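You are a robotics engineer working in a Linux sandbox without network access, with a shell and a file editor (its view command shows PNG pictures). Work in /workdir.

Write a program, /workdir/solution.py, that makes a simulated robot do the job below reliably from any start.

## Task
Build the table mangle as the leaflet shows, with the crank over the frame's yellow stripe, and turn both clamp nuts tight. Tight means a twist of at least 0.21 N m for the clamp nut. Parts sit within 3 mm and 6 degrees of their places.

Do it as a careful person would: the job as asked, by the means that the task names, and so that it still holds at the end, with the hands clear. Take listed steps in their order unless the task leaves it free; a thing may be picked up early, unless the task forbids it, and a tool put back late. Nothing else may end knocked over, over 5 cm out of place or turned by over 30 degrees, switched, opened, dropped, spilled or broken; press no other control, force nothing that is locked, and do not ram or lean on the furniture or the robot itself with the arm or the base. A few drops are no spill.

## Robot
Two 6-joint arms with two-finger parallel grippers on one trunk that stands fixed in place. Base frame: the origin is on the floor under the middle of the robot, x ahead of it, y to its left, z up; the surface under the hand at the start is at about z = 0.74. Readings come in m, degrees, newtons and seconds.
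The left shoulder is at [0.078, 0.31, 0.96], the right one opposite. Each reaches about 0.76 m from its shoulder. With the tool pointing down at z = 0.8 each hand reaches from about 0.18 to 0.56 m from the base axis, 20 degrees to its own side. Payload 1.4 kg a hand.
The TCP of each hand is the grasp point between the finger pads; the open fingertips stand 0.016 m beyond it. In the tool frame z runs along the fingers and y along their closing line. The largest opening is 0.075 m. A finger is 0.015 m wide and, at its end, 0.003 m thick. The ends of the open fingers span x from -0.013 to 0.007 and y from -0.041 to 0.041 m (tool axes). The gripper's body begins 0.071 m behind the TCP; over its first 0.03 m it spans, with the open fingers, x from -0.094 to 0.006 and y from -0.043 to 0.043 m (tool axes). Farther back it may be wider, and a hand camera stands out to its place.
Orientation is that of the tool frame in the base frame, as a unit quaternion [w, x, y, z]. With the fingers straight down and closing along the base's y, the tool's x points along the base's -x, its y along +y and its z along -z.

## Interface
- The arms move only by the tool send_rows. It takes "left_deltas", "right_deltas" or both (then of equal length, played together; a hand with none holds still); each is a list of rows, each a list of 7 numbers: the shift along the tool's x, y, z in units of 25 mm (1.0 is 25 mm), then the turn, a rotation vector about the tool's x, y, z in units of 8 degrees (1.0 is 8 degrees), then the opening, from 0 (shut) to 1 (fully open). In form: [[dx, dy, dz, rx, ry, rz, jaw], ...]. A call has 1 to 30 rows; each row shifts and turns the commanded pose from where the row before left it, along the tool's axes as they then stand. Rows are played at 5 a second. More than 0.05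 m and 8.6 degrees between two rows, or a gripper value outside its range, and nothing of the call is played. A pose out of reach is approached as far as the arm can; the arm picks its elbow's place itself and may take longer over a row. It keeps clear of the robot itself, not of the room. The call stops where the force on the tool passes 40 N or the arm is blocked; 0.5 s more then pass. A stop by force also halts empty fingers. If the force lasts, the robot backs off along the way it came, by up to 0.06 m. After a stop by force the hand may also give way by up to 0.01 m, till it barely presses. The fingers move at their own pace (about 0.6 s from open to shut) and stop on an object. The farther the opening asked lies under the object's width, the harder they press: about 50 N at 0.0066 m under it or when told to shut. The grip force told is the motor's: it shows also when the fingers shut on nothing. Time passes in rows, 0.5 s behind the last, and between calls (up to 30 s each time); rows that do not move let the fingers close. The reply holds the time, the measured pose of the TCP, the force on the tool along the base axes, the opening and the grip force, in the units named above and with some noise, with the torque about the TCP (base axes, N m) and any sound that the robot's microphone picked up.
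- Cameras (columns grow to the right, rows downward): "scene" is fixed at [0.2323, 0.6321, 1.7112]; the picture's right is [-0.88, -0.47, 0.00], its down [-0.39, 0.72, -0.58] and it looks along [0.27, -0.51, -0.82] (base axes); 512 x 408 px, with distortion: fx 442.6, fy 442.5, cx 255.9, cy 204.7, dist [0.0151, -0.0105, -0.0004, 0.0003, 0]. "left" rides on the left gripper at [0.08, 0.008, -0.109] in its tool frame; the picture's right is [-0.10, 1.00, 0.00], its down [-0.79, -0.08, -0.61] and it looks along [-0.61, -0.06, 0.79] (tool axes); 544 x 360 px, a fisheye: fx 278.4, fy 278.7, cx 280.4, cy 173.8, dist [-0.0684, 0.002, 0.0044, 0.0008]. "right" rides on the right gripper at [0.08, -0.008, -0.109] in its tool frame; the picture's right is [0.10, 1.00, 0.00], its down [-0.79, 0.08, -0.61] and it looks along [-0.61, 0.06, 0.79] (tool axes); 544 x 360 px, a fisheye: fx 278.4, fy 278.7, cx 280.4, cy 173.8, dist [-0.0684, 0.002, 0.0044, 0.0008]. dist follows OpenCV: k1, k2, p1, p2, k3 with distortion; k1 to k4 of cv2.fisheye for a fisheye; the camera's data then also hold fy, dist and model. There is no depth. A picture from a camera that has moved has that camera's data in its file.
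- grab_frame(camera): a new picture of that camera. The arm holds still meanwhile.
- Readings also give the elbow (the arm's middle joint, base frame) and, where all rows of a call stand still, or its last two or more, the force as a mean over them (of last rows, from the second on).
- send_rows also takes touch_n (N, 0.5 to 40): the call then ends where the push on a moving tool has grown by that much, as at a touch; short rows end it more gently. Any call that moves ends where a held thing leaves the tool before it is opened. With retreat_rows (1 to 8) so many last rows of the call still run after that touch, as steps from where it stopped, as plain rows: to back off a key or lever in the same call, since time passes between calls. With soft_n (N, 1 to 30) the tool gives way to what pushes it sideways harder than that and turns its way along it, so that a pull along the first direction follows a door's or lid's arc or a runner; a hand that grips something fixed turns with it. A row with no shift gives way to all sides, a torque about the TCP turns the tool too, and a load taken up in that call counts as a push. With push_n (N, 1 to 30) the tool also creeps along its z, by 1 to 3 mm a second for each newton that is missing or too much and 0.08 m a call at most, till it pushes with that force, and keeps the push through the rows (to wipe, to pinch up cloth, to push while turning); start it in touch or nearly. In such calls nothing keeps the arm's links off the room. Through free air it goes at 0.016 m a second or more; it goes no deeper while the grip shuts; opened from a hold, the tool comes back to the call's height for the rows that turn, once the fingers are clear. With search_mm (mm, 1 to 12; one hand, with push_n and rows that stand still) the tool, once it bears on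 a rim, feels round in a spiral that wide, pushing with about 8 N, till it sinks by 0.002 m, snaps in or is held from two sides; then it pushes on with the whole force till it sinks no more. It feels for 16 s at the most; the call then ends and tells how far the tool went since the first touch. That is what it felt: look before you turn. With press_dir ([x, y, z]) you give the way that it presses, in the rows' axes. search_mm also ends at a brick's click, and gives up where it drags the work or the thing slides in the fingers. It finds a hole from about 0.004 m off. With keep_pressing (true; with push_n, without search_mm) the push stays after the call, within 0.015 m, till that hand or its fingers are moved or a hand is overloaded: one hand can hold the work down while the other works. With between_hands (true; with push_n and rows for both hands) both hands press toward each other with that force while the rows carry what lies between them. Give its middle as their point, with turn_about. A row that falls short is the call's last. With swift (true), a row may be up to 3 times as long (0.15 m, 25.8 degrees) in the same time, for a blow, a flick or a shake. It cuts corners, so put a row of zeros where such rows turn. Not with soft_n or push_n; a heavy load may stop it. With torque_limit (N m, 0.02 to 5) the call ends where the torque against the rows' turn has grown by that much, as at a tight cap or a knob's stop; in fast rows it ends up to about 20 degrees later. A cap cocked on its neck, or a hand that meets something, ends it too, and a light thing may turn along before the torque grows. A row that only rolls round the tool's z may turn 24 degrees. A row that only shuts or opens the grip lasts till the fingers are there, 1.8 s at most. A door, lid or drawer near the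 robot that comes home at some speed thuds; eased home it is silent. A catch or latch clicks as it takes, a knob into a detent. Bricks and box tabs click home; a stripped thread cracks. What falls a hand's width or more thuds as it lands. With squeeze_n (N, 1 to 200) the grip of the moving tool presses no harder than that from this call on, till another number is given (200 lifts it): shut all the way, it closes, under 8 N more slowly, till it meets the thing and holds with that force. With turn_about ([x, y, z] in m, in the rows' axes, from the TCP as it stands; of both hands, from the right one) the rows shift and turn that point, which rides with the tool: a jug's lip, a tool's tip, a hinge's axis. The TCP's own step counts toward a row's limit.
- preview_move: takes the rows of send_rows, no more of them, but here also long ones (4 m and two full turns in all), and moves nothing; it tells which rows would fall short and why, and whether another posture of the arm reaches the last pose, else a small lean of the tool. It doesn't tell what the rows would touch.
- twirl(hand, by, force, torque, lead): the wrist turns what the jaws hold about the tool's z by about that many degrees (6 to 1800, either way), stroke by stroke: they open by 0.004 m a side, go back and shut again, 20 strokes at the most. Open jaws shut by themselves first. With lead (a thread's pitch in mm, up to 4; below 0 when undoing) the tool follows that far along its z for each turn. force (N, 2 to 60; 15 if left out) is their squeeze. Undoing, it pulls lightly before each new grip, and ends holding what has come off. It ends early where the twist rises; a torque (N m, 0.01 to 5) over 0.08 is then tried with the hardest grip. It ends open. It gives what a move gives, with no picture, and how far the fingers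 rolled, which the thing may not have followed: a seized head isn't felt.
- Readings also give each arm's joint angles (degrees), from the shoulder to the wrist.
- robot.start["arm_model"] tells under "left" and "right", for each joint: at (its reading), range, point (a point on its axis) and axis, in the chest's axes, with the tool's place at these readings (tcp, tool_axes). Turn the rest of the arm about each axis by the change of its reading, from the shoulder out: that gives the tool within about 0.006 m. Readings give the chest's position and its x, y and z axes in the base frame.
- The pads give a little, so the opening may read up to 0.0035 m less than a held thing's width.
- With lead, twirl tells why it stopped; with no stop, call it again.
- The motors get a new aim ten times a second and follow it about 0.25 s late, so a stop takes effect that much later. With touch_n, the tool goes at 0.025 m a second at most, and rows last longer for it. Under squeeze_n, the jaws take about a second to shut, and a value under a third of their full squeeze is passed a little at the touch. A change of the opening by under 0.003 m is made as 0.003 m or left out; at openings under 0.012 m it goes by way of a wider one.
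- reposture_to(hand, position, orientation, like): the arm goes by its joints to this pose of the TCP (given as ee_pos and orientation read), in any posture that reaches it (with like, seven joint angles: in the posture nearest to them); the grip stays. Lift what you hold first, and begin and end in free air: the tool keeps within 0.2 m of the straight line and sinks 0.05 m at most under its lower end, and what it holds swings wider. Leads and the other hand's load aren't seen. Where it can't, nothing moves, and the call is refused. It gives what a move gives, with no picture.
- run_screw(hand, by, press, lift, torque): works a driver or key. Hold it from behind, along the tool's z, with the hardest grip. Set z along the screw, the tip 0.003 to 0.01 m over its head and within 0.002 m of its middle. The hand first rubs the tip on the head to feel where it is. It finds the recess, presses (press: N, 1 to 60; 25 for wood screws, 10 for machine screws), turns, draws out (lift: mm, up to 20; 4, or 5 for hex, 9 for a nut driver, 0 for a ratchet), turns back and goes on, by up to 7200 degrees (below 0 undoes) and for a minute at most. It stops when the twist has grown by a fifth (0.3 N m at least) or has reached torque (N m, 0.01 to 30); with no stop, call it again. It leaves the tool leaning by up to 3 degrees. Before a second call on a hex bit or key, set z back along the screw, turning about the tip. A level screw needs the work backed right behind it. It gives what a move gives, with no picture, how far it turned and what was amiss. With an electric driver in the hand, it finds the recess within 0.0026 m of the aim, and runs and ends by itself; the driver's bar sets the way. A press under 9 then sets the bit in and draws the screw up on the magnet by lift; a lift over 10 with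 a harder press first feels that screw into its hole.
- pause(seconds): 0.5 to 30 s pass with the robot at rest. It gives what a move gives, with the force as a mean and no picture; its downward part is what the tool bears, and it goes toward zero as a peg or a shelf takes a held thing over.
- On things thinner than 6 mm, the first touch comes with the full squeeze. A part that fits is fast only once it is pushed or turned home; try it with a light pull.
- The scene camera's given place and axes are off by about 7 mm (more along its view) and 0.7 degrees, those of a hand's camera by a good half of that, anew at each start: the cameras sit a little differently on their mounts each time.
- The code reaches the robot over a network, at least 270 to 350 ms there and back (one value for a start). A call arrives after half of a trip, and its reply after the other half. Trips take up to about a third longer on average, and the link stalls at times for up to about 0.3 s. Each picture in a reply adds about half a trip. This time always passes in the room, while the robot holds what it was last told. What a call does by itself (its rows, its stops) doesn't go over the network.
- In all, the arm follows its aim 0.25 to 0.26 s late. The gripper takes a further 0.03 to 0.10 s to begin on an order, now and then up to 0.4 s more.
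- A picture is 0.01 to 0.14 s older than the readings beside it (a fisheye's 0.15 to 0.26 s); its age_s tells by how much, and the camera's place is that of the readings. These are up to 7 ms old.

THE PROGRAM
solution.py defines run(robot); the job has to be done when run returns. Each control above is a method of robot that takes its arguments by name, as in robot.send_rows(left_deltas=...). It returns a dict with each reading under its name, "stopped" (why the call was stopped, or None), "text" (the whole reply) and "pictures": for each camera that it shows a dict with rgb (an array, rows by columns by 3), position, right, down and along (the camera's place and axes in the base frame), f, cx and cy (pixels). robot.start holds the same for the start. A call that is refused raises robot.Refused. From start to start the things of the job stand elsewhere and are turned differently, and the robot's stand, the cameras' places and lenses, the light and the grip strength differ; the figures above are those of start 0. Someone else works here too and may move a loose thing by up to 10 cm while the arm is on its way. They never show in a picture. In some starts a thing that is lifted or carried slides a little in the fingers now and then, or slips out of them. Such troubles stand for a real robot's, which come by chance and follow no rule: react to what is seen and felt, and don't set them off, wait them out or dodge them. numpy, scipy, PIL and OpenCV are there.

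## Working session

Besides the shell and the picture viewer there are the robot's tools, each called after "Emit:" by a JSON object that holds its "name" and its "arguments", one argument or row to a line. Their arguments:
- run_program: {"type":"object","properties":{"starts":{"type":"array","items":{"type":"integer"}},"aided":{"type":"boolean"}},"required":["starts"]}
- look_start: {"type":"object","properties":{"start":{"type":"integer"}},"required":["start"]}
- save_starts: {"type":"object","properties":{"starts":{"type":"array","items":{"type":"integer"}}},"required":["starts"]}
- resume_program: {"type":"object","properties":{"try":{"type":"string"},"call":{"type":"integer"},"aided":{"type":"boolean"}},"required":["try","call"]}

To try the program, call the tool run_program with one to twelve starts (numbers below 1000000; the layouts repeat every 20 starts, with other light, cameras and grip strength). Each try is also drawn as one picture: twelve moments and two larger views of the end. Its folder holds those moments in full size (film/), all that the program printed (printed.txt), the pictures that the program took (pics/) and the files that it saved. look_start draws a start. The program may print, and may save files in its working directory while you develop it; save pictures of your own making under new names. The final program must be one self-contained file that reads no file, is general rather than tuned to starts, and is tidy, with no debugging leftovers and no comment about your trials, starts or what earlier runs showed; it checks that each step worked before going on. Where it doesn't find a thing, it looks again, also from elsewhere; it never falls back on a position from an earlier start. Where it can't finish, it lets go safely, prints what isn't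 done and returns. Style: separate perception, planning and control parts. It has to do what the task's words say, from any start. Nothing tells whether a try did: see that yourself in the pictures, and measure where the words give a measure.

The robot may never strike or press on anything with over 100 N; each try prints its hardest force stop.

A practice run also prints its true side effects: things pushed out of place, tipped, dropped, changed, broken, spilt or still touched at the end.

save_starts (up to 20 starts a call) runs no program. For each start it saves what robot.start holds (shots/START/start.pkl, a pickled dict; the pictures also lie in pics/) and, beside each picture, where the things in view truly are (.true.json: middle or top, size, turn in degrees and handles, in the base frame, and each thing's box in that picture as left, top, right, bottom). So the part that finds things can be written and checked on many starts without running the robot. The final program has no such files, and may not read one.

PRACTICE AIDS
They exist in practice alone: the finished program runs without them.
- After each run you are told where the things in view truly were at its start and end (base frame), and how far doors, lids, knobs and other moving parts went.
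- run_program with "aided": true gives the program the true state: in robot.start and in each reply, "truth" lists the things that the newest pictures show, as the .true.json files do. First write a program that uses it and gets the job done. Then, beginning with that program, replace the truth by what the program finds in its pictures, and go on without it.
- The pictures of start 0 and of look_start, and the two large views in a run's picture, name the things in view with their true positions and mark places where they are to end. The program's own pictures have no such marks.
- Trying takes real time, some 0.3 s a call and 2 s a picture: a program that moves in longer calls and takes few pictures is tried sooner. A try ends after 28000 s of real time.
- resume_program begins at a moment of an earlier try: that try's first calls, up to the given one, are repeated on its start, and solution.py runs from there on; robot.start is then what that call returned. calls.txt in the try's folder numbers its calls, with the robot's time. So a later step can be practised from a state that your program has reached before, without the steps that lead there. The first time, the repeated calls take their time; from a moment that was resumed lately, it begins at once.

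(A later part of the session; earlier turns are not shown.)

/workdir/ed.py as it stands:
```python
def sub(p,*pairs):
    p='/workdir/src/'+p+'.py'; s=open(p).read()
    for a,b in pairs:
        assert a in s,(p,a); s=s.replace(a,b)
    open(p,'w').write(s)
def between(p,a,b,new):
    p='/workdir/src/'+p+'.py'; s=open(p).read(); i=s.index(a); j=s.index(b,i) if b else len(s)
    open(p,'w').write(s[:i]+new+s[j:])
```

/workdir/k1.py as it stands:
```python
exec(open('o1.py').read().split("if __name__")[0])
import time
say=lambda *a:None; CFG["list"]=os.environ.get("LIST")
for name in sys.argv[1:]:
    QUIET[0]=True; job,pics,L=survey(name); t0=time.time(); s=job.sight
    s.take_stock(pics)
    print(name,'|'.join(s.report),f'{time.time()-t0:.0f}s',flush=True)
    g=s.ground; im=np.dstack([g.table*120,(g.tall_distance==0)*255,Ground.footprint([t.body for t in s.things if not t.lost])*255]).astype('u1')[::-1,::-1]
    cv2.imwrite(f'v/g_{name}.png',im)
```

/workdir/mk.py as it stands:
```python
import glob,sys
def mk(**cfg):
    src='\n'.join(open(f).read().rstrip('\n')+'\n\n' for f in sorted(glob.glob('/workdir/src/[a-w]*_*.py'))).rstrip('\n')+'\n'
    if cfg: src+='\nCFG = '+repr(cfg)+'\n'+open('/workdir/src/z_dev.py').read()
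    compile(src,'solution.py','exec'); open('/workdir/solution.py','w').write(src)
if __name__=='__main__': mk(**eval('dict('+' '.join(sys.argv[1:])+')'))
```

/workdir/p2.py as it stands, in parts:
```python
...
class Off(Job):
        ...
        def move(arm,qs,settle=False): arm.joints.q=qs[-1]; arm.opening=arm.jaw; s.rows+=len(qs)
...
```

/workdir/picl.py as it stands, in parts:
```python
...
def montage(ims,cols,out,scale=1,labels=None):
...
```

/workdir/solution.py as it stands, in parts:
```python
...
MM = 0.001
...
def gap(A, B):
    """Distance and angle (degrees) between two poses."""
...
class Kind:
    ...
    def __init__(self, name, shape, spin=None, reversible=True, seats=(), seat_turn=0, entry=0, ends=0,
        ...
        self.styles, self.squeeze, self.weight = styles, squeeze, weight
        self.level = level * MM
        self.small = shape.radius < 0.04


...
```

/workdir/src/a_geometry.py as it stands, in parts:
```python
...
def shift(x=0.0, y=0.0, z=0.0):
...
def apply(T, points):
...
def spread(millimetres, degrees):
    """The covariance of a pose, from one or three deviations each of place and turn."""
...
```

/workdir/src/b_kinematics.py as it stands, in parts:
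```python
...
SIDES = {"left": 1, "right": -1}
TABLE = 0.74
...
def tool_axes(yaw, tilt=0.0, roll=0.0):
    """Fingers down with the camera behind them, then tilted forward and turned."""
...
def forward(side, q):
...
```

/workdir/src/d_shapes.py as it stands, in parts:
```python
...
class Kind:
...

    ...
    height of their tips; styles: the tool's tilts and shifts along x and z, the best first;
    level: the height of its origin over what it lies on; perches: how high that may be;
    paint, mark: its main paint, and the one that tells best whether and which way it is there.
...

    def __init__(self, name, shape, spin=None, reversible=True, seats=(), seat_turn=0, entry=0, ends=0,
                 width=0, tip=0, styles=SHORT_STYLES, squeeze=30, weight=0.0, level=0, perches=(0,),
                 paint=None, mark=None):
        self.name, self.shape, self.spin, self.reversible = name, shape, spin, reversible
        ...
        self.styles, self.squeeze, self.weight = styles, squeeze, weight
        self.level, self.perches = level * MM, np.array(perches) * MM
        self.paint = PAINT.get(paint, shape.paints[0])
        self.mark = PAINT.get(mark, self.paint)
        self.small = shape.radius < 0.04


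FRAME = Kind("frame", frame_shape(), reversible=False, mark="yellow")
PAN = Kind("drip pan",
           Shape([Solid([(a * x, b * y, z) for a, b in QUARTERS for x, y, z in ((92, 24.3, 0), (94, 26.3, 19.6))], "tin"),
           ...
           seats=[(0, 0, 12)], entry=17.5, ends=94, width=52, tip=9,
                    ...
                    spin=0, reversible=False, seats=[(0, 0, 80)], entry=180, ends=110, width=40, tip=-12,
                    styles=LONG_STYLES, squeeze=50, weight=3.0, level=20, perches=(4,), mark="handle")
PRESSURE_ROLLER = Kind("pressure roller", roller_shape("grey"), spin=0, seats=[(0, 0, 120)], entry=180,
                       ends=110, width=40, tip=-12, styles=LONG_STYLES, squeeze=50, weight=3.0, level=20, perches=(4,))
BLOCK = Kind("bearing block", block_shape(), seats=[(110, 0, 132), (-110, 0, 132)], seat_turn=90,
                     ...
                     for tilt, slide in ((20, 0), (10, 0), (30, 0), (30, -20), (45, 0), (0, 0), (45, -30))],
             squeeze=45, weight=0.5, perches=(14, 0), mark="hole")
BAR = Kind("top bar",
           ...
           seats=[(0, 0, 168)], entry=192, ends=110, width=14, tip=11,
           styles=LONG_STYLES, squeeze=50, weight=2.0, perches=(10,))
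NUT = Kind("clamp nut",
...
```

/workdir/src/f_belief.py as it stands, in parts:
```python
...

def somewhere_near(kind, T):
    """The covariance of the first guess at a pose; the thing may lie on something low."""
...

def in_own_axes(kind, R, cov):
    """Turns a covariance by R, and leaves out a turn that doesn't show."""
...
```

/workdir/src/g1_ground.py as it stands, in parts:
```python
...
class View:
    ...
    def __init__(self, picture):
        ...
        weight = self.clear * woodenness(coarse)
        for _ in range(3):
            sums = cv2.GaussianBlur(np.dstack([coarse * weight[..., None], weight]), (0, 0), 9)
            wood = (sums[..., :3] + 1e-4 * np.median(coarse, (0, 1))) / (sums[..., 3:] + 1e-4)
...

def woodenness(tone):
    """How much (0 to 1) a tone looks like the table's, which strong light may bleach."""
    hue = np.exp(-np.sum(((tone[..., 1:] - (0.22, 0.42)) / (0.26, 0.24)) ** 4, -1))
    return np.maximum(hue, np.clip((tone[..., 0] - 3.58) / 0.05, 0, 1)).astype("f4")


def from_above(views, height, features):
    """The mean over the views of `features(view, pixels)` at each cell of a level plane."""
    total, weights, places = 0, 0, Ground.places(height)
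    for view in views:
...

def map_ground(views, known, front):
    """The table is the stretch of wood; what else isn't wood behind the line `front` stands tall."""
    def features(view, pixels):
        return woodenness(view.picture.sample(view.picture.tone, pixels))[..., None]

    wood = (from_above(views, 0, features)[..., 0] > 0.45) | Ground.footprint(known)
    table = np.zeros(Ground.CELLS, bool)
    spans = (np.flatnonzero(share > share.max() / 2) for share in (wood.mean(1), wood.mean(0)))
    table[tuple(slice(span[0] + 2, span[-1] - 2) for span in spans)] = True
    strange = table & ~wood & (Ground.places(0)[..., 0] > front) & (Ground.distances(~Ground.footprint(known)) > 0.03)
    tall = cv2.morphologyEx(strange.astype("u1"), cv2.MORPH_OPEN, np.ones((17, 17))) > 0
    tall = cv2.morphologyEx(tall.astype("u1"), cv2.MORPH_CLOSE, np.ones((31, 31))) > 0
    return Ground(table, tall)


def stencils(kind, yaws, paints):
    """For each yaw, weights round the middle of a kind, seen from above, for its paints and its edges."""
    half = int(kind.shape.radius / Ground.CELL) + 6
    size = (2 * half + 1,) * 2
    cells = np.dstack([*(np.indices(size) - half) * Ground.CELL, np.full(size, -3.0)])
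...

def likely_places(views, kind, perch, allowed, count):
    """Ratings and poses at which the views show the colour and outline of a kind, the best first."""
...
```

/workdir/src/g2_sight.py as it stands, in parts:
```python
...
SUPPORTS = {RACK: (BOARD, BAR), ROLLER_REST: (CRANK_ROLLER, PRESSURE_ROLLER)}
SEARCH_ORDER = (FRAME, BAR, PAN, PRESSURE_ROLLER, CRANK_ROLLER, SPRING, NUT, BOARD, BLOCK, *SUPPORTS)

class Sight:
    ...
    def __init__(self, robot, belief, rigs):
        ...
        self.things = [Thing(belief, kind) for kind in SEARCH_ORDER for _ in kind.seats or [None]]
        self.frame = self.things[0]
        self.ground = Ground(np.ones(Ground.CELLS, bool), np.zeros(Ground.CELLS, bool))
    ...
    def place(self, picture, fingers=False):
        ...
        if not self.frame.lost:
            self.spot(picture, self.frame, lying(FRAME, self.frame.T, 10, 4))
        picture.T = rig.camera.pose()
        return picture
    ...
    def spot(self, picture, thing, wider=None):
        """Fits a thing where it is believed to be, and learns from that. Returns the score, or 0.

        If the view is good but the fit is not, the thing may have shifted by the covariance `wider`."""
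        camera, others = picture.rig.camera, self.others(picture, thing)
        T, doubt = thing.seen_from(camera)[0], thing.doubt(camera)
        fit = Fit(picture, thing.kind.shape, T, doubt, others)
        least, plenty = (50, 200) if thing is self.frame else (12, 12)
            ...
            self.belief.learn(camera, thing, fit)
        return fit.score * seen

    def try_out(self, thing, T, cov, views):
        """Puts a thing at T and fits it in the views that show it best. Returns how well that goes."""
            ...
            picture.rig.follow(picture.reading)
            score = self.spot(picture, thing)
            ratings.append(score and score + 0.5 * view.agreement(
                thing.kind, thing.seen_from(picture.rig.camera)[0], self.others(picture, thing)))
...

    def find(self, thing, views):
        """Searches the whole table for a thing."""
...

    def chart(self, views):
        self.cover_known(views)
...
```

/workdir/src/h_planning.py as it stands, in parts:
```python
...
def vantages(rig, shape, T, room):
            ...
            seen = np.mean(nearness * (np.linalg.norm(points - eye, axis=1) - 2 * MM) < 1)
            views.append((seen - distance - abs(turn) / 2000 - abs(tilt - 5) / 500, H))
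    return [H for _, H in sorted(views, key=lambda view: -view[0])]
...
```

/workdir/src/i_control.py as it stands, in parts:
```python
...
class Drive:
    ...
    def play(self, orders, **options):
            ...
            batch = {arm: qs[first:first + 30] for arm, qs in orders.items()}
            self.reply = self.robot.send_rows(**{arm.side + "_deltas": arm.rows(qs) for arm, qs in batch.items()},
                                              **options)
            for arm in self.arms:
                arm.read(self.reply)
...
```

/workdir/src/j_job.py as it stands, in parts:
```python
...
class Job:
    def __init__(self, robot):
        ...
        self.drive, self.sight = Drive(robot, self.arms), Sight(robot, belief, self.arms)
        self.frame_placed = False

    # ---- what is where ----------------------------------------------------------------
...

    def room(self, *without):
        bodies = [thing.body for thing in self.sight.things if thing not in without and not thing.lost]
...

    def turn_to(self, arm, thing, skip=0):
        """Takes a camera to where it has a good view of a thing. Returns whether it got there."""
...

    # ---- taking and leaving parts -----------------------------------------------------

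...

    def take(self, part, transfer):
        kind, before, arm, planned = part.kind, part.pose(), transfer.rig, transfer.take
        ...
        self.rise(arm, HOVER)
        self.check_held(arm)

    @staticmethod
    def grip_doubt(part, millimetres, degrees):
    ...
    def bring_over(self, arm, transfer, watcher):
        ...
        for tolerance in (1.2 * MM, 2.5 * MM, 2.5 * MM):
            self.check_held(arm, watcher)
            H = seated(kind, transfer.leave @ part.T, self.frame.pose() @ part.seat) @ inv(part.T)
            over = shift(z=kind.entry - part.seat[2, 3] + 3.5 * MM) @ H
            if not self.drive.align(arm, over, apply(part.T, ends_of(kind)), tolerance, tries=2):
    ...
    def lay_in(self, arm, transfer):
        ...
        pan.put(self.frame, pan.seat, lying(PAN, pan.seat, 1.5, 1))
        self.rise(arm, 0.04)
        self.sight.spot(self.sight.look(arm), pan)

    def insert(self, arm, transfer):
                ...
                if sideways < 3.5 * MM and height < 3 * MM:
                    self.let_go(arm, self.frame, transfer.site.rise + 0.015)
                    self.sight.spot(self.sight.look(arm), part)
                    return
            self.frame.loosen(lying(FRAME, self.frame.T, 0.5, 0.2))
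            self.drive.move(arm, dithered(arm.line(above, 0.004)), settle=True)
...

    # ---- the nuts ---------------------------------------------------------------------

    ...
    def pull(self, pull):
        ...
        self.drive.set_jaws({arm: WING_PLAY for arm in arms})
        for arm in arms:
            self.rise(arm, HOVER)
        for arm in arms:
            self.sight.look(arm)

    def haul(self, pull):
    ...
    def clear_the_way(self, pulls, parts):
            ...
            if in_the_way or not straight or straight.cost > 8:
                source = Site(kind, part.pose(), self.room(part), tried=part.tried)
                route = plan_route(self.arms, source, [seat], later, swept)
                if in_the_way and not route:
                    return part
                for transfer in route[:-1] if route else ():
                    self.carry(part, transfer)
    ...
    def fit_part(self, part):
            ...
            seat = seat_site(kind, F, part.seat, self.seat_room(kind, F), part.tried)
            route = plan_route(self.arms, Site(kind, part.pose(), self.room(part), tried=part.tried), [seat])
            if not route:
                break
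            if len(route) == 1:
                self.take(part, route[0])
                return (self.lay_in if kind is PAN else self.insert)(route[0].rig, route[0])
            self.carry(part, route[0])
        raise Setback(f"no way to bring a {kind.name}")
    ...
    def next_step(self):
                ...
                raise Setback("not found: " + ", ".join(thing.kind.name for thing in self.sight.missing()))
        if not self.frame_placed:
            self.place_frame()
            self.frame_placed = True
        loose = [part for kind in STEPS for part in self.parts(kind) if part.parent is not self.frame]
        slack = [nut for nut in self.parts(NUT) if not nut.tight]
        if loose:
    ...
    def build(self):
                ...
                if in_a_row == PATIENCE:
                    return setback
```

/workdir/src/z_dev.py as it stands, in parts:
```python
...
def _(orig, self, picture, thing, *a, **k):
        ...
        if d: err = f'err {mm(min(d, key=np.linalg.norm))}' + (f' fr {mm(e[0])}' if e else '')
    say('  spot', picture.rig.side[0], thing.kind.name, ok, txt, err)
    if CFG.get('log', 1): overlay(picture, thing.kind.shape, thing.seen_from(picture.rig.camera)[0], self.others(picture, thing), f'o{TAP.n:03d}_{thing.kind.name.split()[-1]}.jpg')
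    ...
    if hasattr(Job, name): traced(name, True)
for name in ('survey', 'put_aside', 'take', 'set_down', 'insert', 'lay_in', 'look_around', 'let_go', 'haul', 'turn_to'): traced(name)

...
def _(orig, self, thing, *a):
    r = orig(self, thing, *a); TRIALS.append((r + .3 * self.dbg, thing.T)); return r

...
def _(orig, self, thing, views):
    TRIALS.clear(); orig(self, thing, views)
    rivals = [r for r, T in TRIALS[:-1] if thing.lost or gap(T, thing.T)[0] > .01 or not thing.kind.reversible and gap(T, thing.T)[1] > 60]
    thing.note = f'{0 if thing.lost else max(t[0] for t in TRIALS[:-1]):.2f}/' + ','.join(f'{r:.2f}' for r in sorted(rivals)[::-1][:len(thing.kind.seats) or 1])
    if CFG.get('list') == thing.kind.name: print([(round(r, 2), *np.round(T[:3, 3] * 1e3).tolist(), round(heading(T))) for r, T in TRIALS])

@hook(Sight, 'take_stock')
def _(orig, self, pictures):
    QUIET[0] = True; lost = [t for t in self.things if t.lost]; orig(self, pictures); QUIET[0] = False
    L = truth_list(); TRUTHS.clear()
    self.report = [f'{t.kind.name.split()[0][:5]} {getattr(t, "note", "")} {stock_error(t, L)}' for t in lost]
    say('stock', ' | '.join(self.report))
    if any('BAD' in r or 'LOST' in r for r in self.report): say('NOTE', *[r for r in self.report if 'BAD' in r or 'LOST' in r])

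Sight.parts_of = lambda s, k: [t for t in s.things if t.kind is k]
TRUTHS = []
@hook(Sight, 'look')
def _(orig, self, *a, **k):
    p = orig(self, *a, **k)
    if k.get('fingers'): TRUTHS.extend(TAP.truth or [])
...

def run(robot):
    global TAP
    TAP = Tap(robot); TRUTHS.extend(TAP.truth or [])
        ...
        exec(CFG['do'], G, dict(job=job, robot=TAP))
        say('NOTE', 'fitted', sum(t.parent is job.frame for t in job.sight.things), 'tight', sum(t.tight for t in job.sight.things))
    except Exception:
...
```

```bash
cd /workdir; python - <<'E'
from ed import *
between('f_belief','def somewhere_near(','def in_own_axes','''def somewhere_near(kind, slack):
    """The covariance of the first guess at a pose, with that slack (mm) in its height."""
    along, across, turn = {FRAME: (12, 12, 4), RACK: (12, 12, 3), ROLLER_REST: (12, 12, 3)}.get(
        kind, (4, 4, 8) if kind.small else (7, 4, 2))
    tilt = 0.3 if kind.small else 0.6 * slack
    return in_own_axes(kind, np.eye(3), spread(np.array([along, across, slack]),
                                               np.array([8 if kind is CRANK_ROLLER else tilt, tilt, turn])))


''')
sub('d_shapes',('perches: how high that may be;','perches: how high that may be, give or take;'),
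('perches=(0,),\n                 paint=None','perches=((0, 0.3),),\n                 paint=None'),('level * MM, np.array(perches) * MM','level * MM, perches'),
('perches=(4,), mark','perches=((4, 3),), mark'),('perches=(4,))','perches=((4, 3),))'),('perches=(14, 0)','perches=((14, 0.7), (4, 5))'),('perches=(10,)','perches=((10, 6),)'),
('        self.small = shape.radius < 0.04\n','        self.small = shape.radius < 0.04\n        self.perches = ((0, 0.3), (8, 4)) if self.small else perches\n'),('self.level, self.perches = level * MM, perches','self.level = level * MM'),
('reversible=False, mark="yellow")','reversible=False, perches=((0, 0.03),), mark="yellow")'))
sub('g1_ground',('def likely_places(views, kind, perch, allowed, count):','def likely_places(views, kind, perch, table, allowed, count):'),
('features)\n    yaws','features)\n    maps *= Ground.distances(table)[..., None] > 8 * MM\n    yaws'))
between('g2_sight','    def find(','    def chart(','''    def candidates(self, thing, views):
        """Ratings, poses and their covariances for a thing anywhere on the table, the best first."""
        kind, ground, trials = thing.kind, self.ground, []
        allowed = Ground.distances(ground.table if kind in BULKY else ground.bare) > 0.02
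        if kind in SUPPORTS:
            borne = [other.body for other in self.things if other.kind in SUPPORTS[kind] and not other.lost]
            allowed &= Ground.distances(~Ground.footprint(borne)) < 0.06
        for rank, (perch, slack) in enumerate(kind.perches):
            places = likely_places(views, kind, perch * MM, ground.table, allowed, 2 if kind is FRAME else 4)
            for rating, place in places:
                for T in ways_to_lie(kind, place) if rating > 0.6 * places[0][0] else ():
                    with self.belief.on_trial():
                        self.dbg = rating - rank / 3
                        rated = self.try_out(thing, T, somewhere_near(kind, slack), views) + 0.3 * rating - 0.1 * rank
                        trials.append((rated, pose(thing.T[:3, :3], (*thing.T[:2, 3], T[2, 3])), slack))
            if max((trial[0] for trial in trials), default=0) > SURE:
                break
        return sorted(trials, key=lambda trial: -trial[0])

    def find(self, thing, views):
        """Searches the whole table for a thing. Returns the poses that call for a closer look."""
        self.cover_known(views)
        trials = self.candidates(thing, views)
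        if not trials:
            return []
        rating, T, slack = trials[0]
        if rating > PLAUSIBLE:
            thing.lost = not self.try_out(thing, T, somewhere_near(thing.kind, slack), views)
        rivals = [other for rated, other, _ in trials if rated > rating - 0.2 and gap(T, other)[0] > 0.06]
        return [] if rating > SURE and not thing.lost else [T, *rivals[:1]]

    def take_stock(self, pictures):
        """Finds what is missing in the pictures of a survey, and maps the table.

        Returns the parts that are in doubt, each with the poses that it may have."""
        now = {rig: forward(rig.side, rig.joints.q) for rig in self.rigs}
        views, doubts = [View(picture) for picture in pictures], {}
        if self.frame.lost:
            self.find(self.frame, views)
            for picture in pictures + pictures:
                self.place(picture)
        if not self.frame.lost:
            for bulky in (True, False):
                self.chart(views)
                for thing in self.things:
                    if thing.lost and (thing.kind in BULKY) == bulky:
                        doubts[thing] = self.find(thing, views)
            self.chart(views)
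        for rig, T in now.items():
            rig.follow(T)
        return {thing: poses for thing, poses in doubts.items() if poses and thing.kind not in SUPPORTS}

''')
sub('g2_sight',('SEARCH_ORDER = (FRAME, BAR, PAN, PRESSURE_ROLLER, CRANK_ROLLER, SPRING, NUT, BOARD, BLOCK, *SUPPORTS)','BULKY = (FRAME, BAR, PAN, PRESSURE_ROLLER, CRANK_ROLLER)\nSEARCH_ORDER = (*BULKY, SPRING, NUT, BOARD, BLOCK, *SUPPORTS)\nSURE, PLAUSIBLE = 0.85, 0.45'))
between('j_job','    def turn_to(','    # ---- taking and leaving','''    def turn_to(self, arm, thing, skip=0, T=None):
        """Takes a camera to where it has a good view of a thing. Returns whether it got there."""
        T = thing.pose() if T is None else T
        for H in vantages(arm, thing.kind.shape, T, self.room_for(arm, thing))[skip:skip + 4]:
            path = self.path_to(arm, H)
            if path:
                self.drive.follow(arm, path)
                return True
        return False

    def overview(self):
        """Pictures of the whole table by both hands, from other places each time."""
        pictures = []
        for arm in self.arms:
            self.withdraw(self.other(arm))
            arm.jaw, mirror = 0.05, SIDES[arm.side]
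            for (x, y, z), yaw, tilt in SURVEY_VIEWS:
                R = tool_axes(mirror * yaw + self.random.uniform(-12, 12) * bool(self.surveys), tilt)
                path = self.path_to(arm, pose(R, (x, mirror * y, z) - R @ arm.mount[:3, 3]))
                if path:
                    self.drive.follow(arm, path)
                    pictures.append(self.sight.look(arm, fingers=True))
        self.surveys += 1
        return pictures

    def close_ups(self, thing, T):
        """Pictures of a thing, should it be at T, from two places by the nearer hand."""
        arm = self.arms[int(T[1, 3] < 0)]
        self.withdraw(self.other(arm))
        return [self.sight.look(arm) for skip in (0, 3) if self.turn_to(arm, thing, skip, T)]

    def survey(self):
        """Looks for whatever is missing, and takes a closer look at what is in doubt."""
        pictures = self.overview()
        doubts = self.sight.take_stock(pictures)
        for thing, poses in doubts.items():
            pictures += [picture for T in poses for picture in self.close_ups(thing, T)]
        if doubts:
            for thing in doubts:
                thing.lost = True
            self.sight.take_stock(pictures)

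''')
sub('j_job',('self.frame_placed = False\n','self.frame_placed, self.surveys, self.random = False, 0, np.random.default_rng(0)\n'))
sub('z_dev',("TRIALS.clear(); orig(self, thing, views)","TRIALS.clear(); ret = orig(self, thing, views)"),("for r, T in TRIALS])\n","for r, T in TRIALS])\n    thing.note += '?' * len(ret); return ret\n"),
("max(t[0] for t in TRIALS[:-1]):.2f","max(t[0] for t in TRIALS[:-1] or TRIALS):.2f"),
("orig(self, pictures); QUIET[0] = False\n    L = truth_list(); TRUTHS.clear()","ret = orig(self, pictures); QUIET[0] = False\n    L = truth_list()"),
("if 'BAD' in r or 'LOST' in r])\n","if 'BAD' in r or 'LOST' in r])\n    return ret\n\n@hook(Job, 'overview')\ndef _(orig, self):\n    TRUTHS.clear(); return orig(self)\n"))
E
(python k1.py 032_start1 032_start2 032_start4 032_start6 > /tmp/a.txt 2>&1 &  python k1.py 032_start8 032_start9 032_start10 032_start7 > /tmp/b.txt 2>&1; wait); cat /tmp/a.txt /tmp/b.txt | tail -20
```

```text
032_start1 frame 1.06/1.02 2,2|top 1.43/1.05 1,1|drip 1.01/0.99 2,0|press 1.22/0.74 1,-2|crank 1.11/0.78 2,-2|rubbe 1.22/1.19,0.26 2,1|rubbe 1.19/0.26,0.25 1,0|clamp 1.26/1.23 2,1|clamp 1.23/ 1,1|feed 0.98/0.74,0.68 1,0|feed 0.74/0.59,0.55? 1,0|beari 0.90/0.84 0,0|beari 0.84/? 3,0|ribbe 0.81/0.51? 1,-0|rolle 0.65/0.41? 1,0 67s
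032_start2 frame 0.92/0.63 3,2|top 1.35/0.98 2,-0|drip 1.31/0.69 3,-0|press 1.17/0.59 2,-2|crank 1.04/0.77 3,-3|rubbe 1.15/1.05 1,1|rubbe 1.05/0.30,0.24 1,0|clamp 1.14/1.00 1,1|clamp 1.00/ 2,1|feed 1.02/0.77,0.61 5,0|feed 0.67/0.54,0.52?? 3,1|beari 0.72/0.70,0.60?? 2,1|beari 0.70/? 1,1|ribbe 0.66/0.33? 1,-0|rolle 0.59/0.37? 2,0 70s
032_start4 frame 1.05/0.77 1,2|top 1.21/1.05 1,-0|drip 1.39/0.96 1,0|press 1.28/0.65 1,-1|crank 1.12/0.79 1,-2|rubbe 1.21/1.19,0.36 1,1|rubbe 1.19/0.39,0.26 1,0|clamp 1.16/1.10 2,1|clamp 1.10/ 1,1|feed 1.09/0.74 1,0|feed 0.82/0.56,0.51? 2,0|beari 1.14/1.06 1,0|beari 1.06/0.65 1,0|ribbe 0.83/0.75? 33,-0 BAD|rolle 0.81/? 0,0 67s
032_start6 frame 0.99/0.68 2,2|top 1.45/1.06 2,1|drip 1.40/0.78 4,0|press 1.24/0.72 2,-1|crank 1.14/0.79 2,-2|rubbe 1.20/1.20,0.30 2,0|rubbe 1.20/0.30,0.29 2,1|clamp 1.25/1.21 1,1|clamp 1.21/ 3,1|feed 1.22/0.80 3,0|feed 0.96/0.86,0.50 2,1|beari 1.05/0.91 1,0|beari 0.92/ 1,0|ribbe 0.96/0.63 3,-0|rolle 0.71/0.38? 1,0 68s
032_start8 frame 1.04/0.79 2,2|top 1.50/1.16 2,0|drip 1.16/0.24 6,0|press 1.23/0.64 3,5|crank 1.01/0.71 3,6|rubbe 1.15/1.13,0.50 2,1|rubbe 1.13/0.48,0.27 2,1|clamp 1.06/0.99 1,1|clamp 0.99/ 2,1|feed 1.14/1.01,0.83 1,-0|feed 1.01/0.53,0.51 3,1|beari 0.89/0.72,0.36 2,1|beari 0.72/0.36,0.33? 4,1|ribbe 0.88/0.71 2,-0|rolle 0.70/0.45? 2,-0 74s
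032_start9 frame 1.16/0.81 1,2|top 1.38/0.78 1,-2|drip 1.24/0.75 3,-0|press 1.18/0.55 1,-1|crank 1.17/0.86 1,-2|rubbe 1.20/1.18,0.26 1,1|rubbe 1.18/0.26,0.25 0,1|clamp 1.23/1.16 1,1|clamp 1.16/ 1,1|feed 1.07/0.70 1,0|feed 0.69/0.47,0.39? 1,0|beari 1.13/1.12 1,0|beari 1.12/ 1,0|ribbe 0.86/0.55 2,-0|rolle 0.66/0.46? 1,0 66s
032_start10 frame 1.07/0.75 2,2|top 1.33/1.05 2,0|drip 1.33/0.56 2,0|press 1.18/0.72 3,-3|crank 1.05/0.68 2,-2|rubbe 1.19/1.15,0.36 1,1|rubbe 1.15/0.41,0.35 1,0|clamp 1.10/0.97 2,1|clamp 0.97/ 2,1|feed 0.96/0.77,0.72 1,0|feed 0.75/0.60,0.54?? 1,0|beari 0.93/0.64 2,0|beari 0.64/0.26,0.12? 2,1|ribbe 0.73/0.66? 1,-0|rolle 0.66/0.41? 3,0 72s
032_start7 frame 0.97/0.72 1,2|top 1.45/0.75 2,-0|drip 1.29/0.70 2,0|press 1.15/0.59 1,-2|crank 1.07/0.77 1,-2|rubbe 1.20/1.17,0.41 1,0|rubbe 1.17/0.41 2,1|clamp 1.19/1.01 1,1|clamp 1.01/ 1,1|feed 1.08/0.88,0.75 1,1|feed 0.85/0.59,0.59? 1,0|beari 1.13/1.10 1,0|beari 1.10/ 1,0|ribbe 0.86/0.78 1,0|rolle 0.59/0.34? 1,0 64s
```

```bash
cd /workdir; python - <<'E'
import glob,re,collections
R=collections.defaultdict(list)
for f in sorted(glob.glob('runs/032_*/dev.txt')):
    L=open(f).read().split('\n'); mode=None
    for i,l in enumerate(L):
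        if '] insert' in l: mode='in'
        if '] set_down' in l: mode='down'
        if '] let_go' in l and mode=='in':
            for m in L[i+1:i+6]:
                g=re.search(r'spot . (.*?) (True|False) sc (\S+) n (\d+) su (\S+)',m)
                if g and g[1]!='frame': R[g[1]].append(f"{g[3][1:]}/{g[4]}/{g[5]}"+('' if g[2]=='True' else 'X')); break
for k,v in R.items(): print(k,' '.join(v))
E
cat runs/032_start*/dev.txt | grep "spot . frame" | grep -c False;  cat runs/032_start*/dev.txt | grep "spot . frame False" | cut -c1-110 | head -8
```

```text
drip pan .66/147/0.7 .74/93/0.8 .44/374/1.4 .65/179/0.8 .64/342/1.6 .76/172/0.3
crank roller .82/177/1.3 .62/180/0.7 .82/182/1.0 .81/173/2.1 .52/175/1.3 .78/162/1.2 .84/146/0.7
pressure roller .78/182/0.8 .65/184/0.8 .54/105/1.9 .68/164/1.8 .66/164/2.3 .59/129/1.7
bearing block .64/79/0.4 .71/73/0.7 .72/65/0.9 .65/75/0.7 .73/76/0.6 .54/58/1.9 .79/90/0.9 .73/106/0.5 .77/71/0.8 .50/70/1.3 .64/86/0.7
rubber spring .27/51/1.0 .48/54/0.6 .60/56/0.8 .51/70/0.9 .55/51/1.3 .60/65/1.4 .63/44/1.0 .50/67/1.0 .54/66/0.8 .51/54/1.0 .63/40/0.8
feed board .77/175/2.0 .62/196/1.2 .74/176/1.5 .63/190/0.6 .70/194/2.6 .60/185/0.3 .70/200/2.2 .56/191/0.6
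top bar .84/137/1.1 .63/149/1.5 .85/159/1.8 .72/151/1.1
clamp nut .51/116/1.5 .60/118/1.3 .49/112/2.7 .51/113/1.0 .59/110/0.9 .52/117/1.5 .54/109/2.1 .59/108/1.3
8
[379 1152s]   spot r frame False sc 0.22 n 52 su 1.2 err [ 0.3  0.4 -0.3] fr [ 0.3  0.4 -0.3]
[384 1171s]   spot r frame False sc 0.22 n 53 su 0.8 err [ 0.3  0.4 -0.3] fr [ 0.3  0.4 -0.3]
[208 611s]   spot l frame False sc 0.32 n 175 su 4.3 mo [-0.2 -2.  -1.1 -0.   0.1 -0.3] err [ 8.4 -2.5 -0.3] f
[219 656s]   spot l frame False sc 0.33 n 184 su 3.8 mo [-2.1 -2.  -3.  -0.1  0.2 -0.3] err [22.3 -8.9 -0.3] f
[131 363s]   spot l frame False sc 0.33 n 273 su 4.3 mo [-1.3  1.7  0.2  0.2  0.1 -0. ] / sc 0.36 n 275 su 0.6
[85 233s]   spot l frame False sc 0.32 n 266 su 5.1 mo [-1.9  1.4 -0.5  0.   0.1 -0. ] / sc 0.36 n 274 su 2.7 
[110 316s]   spot l frame False sc 0.13 n 175 su 0.7 / sc 0.55 n 172 su 2.5 mo [22.6 10.4  0.1 -0.  -0.  -0.5]
[132 387s]   spot l frame False sc 0.38 n 186 su 6.4 mo [ 1.7 11.3  2.7  0.5  0.  -0.5] / sc 0.50 n 182 su 1.6
```

```bash
cd /workdir; python - <<'E'
from ed import *
sub('g2_sight',('''            self.spot(picture, self.frame, lying(FRAME, self.frame.T, 10, 4))
''','''            score = self.spot(picture, self.frame, lying(FRAME, self.frame.T, 10, 4))
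            if score is not None:
                self.frame_misses = 0 if score > 0.3 else self.frame_misses + 1
'''),('self.frame = self.things[0]','self.frame, self.frame_misses = self.things[0], 0'),
('''Returns the score, or 0.

        If the view is good but the fit is not, the thing may have shifted by the covariance `wider`."""''','''If the view is good but the fit
        is not, the thing may have shifted by the covariance `wider`.

        Returns the score, or 0 if the thing isn't there, or None if the picture can't tell."""'''),
('        return fit.score * seen\n','            return fit.score\n        return 0 if good_view else None\n'),
('score = self.spot(picture, thing)\n            ratings','score = self.spot(picture, thing) or 0\n            ratings'))
sub('i_control',('''            self.reply = self.robot.send_rows(**{arm.side + "_deltas": arm.rows(qs) for arm, qs in batch.items()},
                                              **options)
''','''            rows = {arm.side + "_deltas": arm.rows(qs) for arm, qs in batch.items()}
            try:
                self.reply = self.robot.send_rows(**rows, **options)
            except self.robot.Refused as refusal:
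                raise Setback(f"a move was refused: {refusal}") from refusal
'''))
sub('j_job',
('''    def take(self, part, transfer):''','''    def check_frame(self):
        """Makes sure of where the frame stands, from where there is a good view of it."""
        arm = self.arms[int(self.frame.T[1, 3] < 0)]
        self.withdraw(self.other(arm))
        for skip, doubt in ((0, 0), (3, 12)):
            self.frame.loosen(lying(FRAME, self.frame.T, doubt, doubt / 3))
            if self.turn_to(arm, self.frame, skip):
                self.sight.frame_misses = 1
                self.sight.look(arm)
            if not self.sight.frame_misses:
                return
        self.frame.lost = True
        self.frame_placed = any(thing.parent is self.frame for thing in self.sight.things)
        raise Setback("the frame isn't where it was")

    def mind_frame(self, misses=2):
        if self.sight.frame_misses >= misses:
            raise Setback("the frame seems to have moved")

    def take(self, part, transfer):'''),
('''            self.check_held(arm, watcher)
            H = seated(kind, transfer''','''            self.check_held(arm, watcher)
            self.mind_frame()
            H = seated(kind, transfer'''),
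('''        self.check_held(arm)
        H = shift(*7''','''        self.check_held(arm)
        self.mind_frame()
        H = shift(*7'''),
('''        self.rise(arm, 0.04)
        self.sight.spot(self.sight.look(arm), pan)
''','''        self.rise(arm, 0.04)
'''),
('''                    self.let_go(arm, self.frame, transfer.site.rise + 0.015)
                    self.sight.spot(self.sight.look(arm), part)
                    return
''','''                    return self.let_go(arm, self.frame, transfer.site.rise + 0.015)
'''),
('''    # ---- the nuts''','''    def confirm(self, arm, part):
        """Sees that a part which was let go sits in its seat. Otherwise it counts as loose again."""
        wider, seen = in_own_axes(part.kind, np.eye(3), spread(4, 4)), False
        for skip in (None, 0, 5):
            if skip is None or self.turn_to(arm, part, skip):
                seen = self.sight.spot(self.sight.look(arm), part, wider)
                if seen and max(self.offset_from_seat(part)) < 3.3 * MM:
                    return
                part.loosen(wider / 16)
        part.hand_over(None, np.zeros((6, 6)))
        part.lost = not seen
        raise Setback(f"a {part.kind.name} doesn't sit in its place")

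    # ---- the nuts'''),
('''            self.sight.look(arm)
            self.drive.move(arm, arm.line(self.frame.pose() @ G''','''            self.sight.look(arm)
            self.mind_frame(misses=1 if gap(self.frame.pose(), pull.poses[0])[0] < 0.015 else 0)
            self.drive.move(arm, arm.line(self.frame.pose() @ G'''),
('''        for arm in arms:
            self.sight.look(arm)

''','''        for arm in arms:
            self.sight.look(arm)
        self.check_frame()

'''),
('''            route = plan_route(self.arms, Site(kind, part.pose(), self.room(part), tried=part.tried), [seat])
''','''            source = Site(kind, part.pose(), self.room(part), tried=part.tried)
            if separation(*part.body, *self.frame.body, 0.01) < 4 * MM:
                source.needs, source.rise = seat.needs, max(seat.rise, HOVER)
            route = plan_route(self.arms, source, [seat])
'''),
('''                self.take(part, route[0])
                return (self.lay_in if kind is PAN else self.insert)(route[0].rig, route[0])
''','''                arm = route[0].rig
                self.take(part, route[0])
                (self.lay_in if kind is PAN else self.insert)(arm, route[0])
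                return self.confirm(arm, part)
'''),
('''        if not self.frame_placed:
''','''        if self.sight.frame_misses:
            self.check_frame()
        if not self.frame_placed:
'''),
('''                    return setback''','''                    return setback

    def stand_clear(self):
        """Leaves what the hands hold, if need be on what is right below, and takes them away."""
        with contextlib.suppress(Setback):
            self.empty_hands()
        for arm in self.arms:
            with contextlib.suppress(Setback):
                if arm.held:
                    H = arm.hand.pose()
                    height = apply(arm.held.pose(), arm.held.kind.shape.corners)[:, 2].min() - TABLE
                    self.drive.play({arm: [arm.order_for(q) for q in arm.line(shift(z=-height) @ H, 0.005)]}, touch_n=8)
                    self.let_go(arm, None, HOVER)
        for arm in self.arms:
            with contextlib.suppress(Setback):
                self.withdraw(arm)

    def left_undone(self):
        return ([f"a {part.kind.name} isn't fitted" for part in self.loose()] +
                ["a clamp nut isn't tight" for nut in self.parts(NUT) if not nut.tight])


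def run(robot):
    job = Job(robot)
    trouble = job.build()
    job.stand_clear()
    if trouble:
        print(f"Given up, since {trouble}. Not done: {'; '.join(job.left_undone())}.")
    else:
        print("The mangle is built and both clamp nuts are tight.")'''),
('''        loose = [part for kind in STEPS for part in self.parts(kind) if part.parent is not self.frame]
        slack = [nut''','''        loose, slack = self.loose(), [nut'''),
('''    def room(self, *without):''','''    def loose(self):
        """The parts that are still to be fitted, in the leaflet's order."""
        return [part for kind in STEPS for part in self.parts(kind) if part.parent is not self.frame]

    def room(self, *without):'''),
('''        self.withdraw(self.other(arm))
        arm.jaw, arm.hold = kind.width + PLAY_TO_TAKE, transfer.hold
        self.travel(arm, shift(z=HOVER) @ planned, settle=True)''','''        self.withdraw(self.other(arm))
        arm.jaw, arm.hold = kind.width + PLAY_TO_TAKE, transfer.hold
        self.travel(arm, shift(z=HOVER) @ planned, settle=True)'''),
('source.needs, source.rise = seat.needs, max(seat.rise, HOVER)','source.needs = seat.needs'))
sub('z_dev',("def run(robot):\n","FINAL_RUN = run\ndef run(robot):\n"),("for name in ('survey',","for name in ('survey', 'close_ups', 'check_frame',"),
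("        say('NOTE', 'fitted'","        job.stand_clear()\n        say('NOTE', 'fitted'"),
("+ .3 * self.dbg","+ .3 * self.dbg"),("    say('  spot', picture.rig.side[0], thing.kind.name, ok,","    say('  spot', picture.rig.side[0], thing.kind.name, bool(ok),"))
E
python mk.py "do='print(job.build())'" && python - <<'E'
exec(open('/workdir/o1.py').read().split("if __name__")[0])
job,pics,L=survey('032_start9'); d=job.sight.take_stock(pics); print({t.kind.name:len(p) for t,p in d.items()})
import time; t=time.time()
for th,ps in d.items():
    arm=job.arms[int(ps[0][1,3]<0)]; v=vantages(arm,th.kind.shape,ps[0],job.room_for(arm,th)); print(len(v),[mm(H[:3,3]) for H in v[:4]], bool(job.path_to(arm,v[0])))
arm=job.arms[0]; v=vantages(arm,*job.frame.body,job.room_for(arm,job.frame)); print(len(v),[mm(H[:3,3]) for H in v[:4]])
pulls=plan_pulls(job.arms,job.frame.pose(),job.room(job.frame,*job.parts(BLOCK,SPRING,NUT))); print(len(pulls),time.time()-t)
import glob
ims=[cv2.imread(f)[...,::-1] for f in sorted(glob.glob('/workdir/v/g_*.png'))[:9]]
montage(ims,3,'/workdir/v/a.png',.7)
E
```

```text
{'feed board': 1}
37 [array([ 458.1, -527.5,  841.2]), array([ 454.4, -519.6,  841.2]), array([ 456.6, -536.1,  841.2]), array([ 446.8, -515.3,  841.2])] True
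12 [array([492.9, -63.7, 908.1]), array([486.8, -90.1, 908.1]), array([513. , -45.7, 908.1]), array([444.6, -24.2, 939.9])]
1 0.2621757984161377
```

View /workdir/v/a.png

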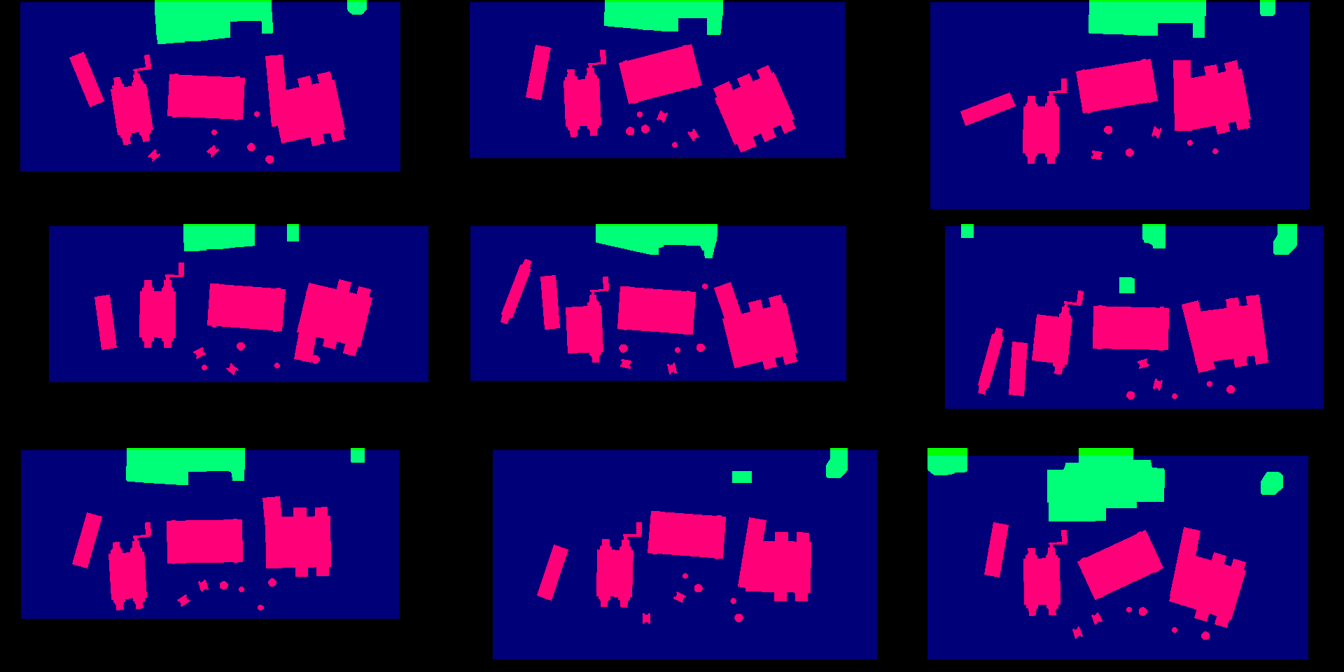

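```bash
cd /workdir; python - <<'E'
from ed import *
between('g1_ground','def map_ground(','def stencils(','''def map_ground(views, known, front):
    """The table is the stretch of wood; what else isn't wood behind the line `front` stands tall."""
    def features(view, pixels):
        tone = view.picture.sample(view.picture.tone, pixels)
        return np.dstack([woodenness(tone), 1 - woodenness(tone, view.hue, (0.2, 0.33 * view.hue[1]))])

    wood, strange = np.moveaxis(from_above(views, 0, features) > 0.45, 2, 0)
    wood, table = wood | Ground.footprint(known), np.zeros(Ground.CELLS, bool)
    spans = (np.flatnonzero(share > share.max() / 2) for share in (wood.mean(1), wood.mean(0)))
    table[tuple(slice(span[0] + 2, span[-1] - 2) for span in spans)] = True
    strange &= table & (Ground.places(0)[..., 0] > front) & (Ground.distances(~Ground.footprint(known)) > 0.03)
    tall = cv2.morphologyEx(strange.astype("u1"), cv2.MORPH_OPEN, np.ones((17, 17)))
    tall = cv2.morphologyEx(tall, cv2.MORPH_CLOSE, np.ones((41, 41)))
    for contour in cv2.findContours(tall, cv2.RETR_EXTERNAL, cv2.CHAIN_APPROX_SIMPLE)[0]:
        cv2.fillConvexPoly(tall, cv2.convexHull(contour), 1)
    return Ground(table, (tall > 0) & (Ground.distances(~Ground.footprint(known)) > 0.03))


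''')
sub('g1_ground',('def woodenness(tone):','def woodenness(tone, hue=(0.22, 0.42), tolerance=(0.26, 0.24)):'),
('''    hue = np.exp(-np.sum(((tone[..., 1:] - (0.22, 0.42)) / (0.26, 0.24)) ** 4, -1))
    return np.maximum(hue,''','''    alike = np.exp(-np.sum(((tone[..., 1:] - hue) / tolerance) ** 4, -1))
    return np.maximum(alike,'''),
('''        for _ in range(3):
            sums''','''        self.hue = np.percentile(coarse[weight >= weight.max() / 2], 60, axis=0)[1:]
        for _ in range(3):
            sums'''))
sub('h_planning',('views.append((seen - distance - abs(turn)','views.append((seen - abs(distance - 1.8 * shape.radius) - abs(turn)'))
sub('j_job',('for skip in (0, 3) if','for skip in (0, 6) if'))
E
cat > k4.py <<'E'
exec(open('o1.py').read().split("if __name__")[0])
ims=[]
for name in sys.argv[1:]:
    QUIET[0]=True; job,pics,L=survey(name); s=job.sight; TL=truth_list()
    for th in s.things:
        k=s.parts_of(th.kind).index(th); c=[T for kk,T,_ in TL if kk is th.kind]
        th.put(None,c[k],lying(th.kind,c[k],1,.5)); th.lost=False
    for p in pics: s.place(p)
    s.chart([View(p) for p in pics]); g=s.ground
    ims.append(np.dstack([Ground.footprint([t.body for t in s.things])*255,(g.tall_distance==0)*255,g.table*120]).astype('u1')[::-1,::-1])
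montage(ims,4,'v/a.png',.5,labels=sys.argv[1:])
E
python k4.py 032_start{0,1,2,3,4,6,7,8,9,10} 026_start5 026_start2; python mk.py "do='print(job.build())'"
```

```text
(no output)
```

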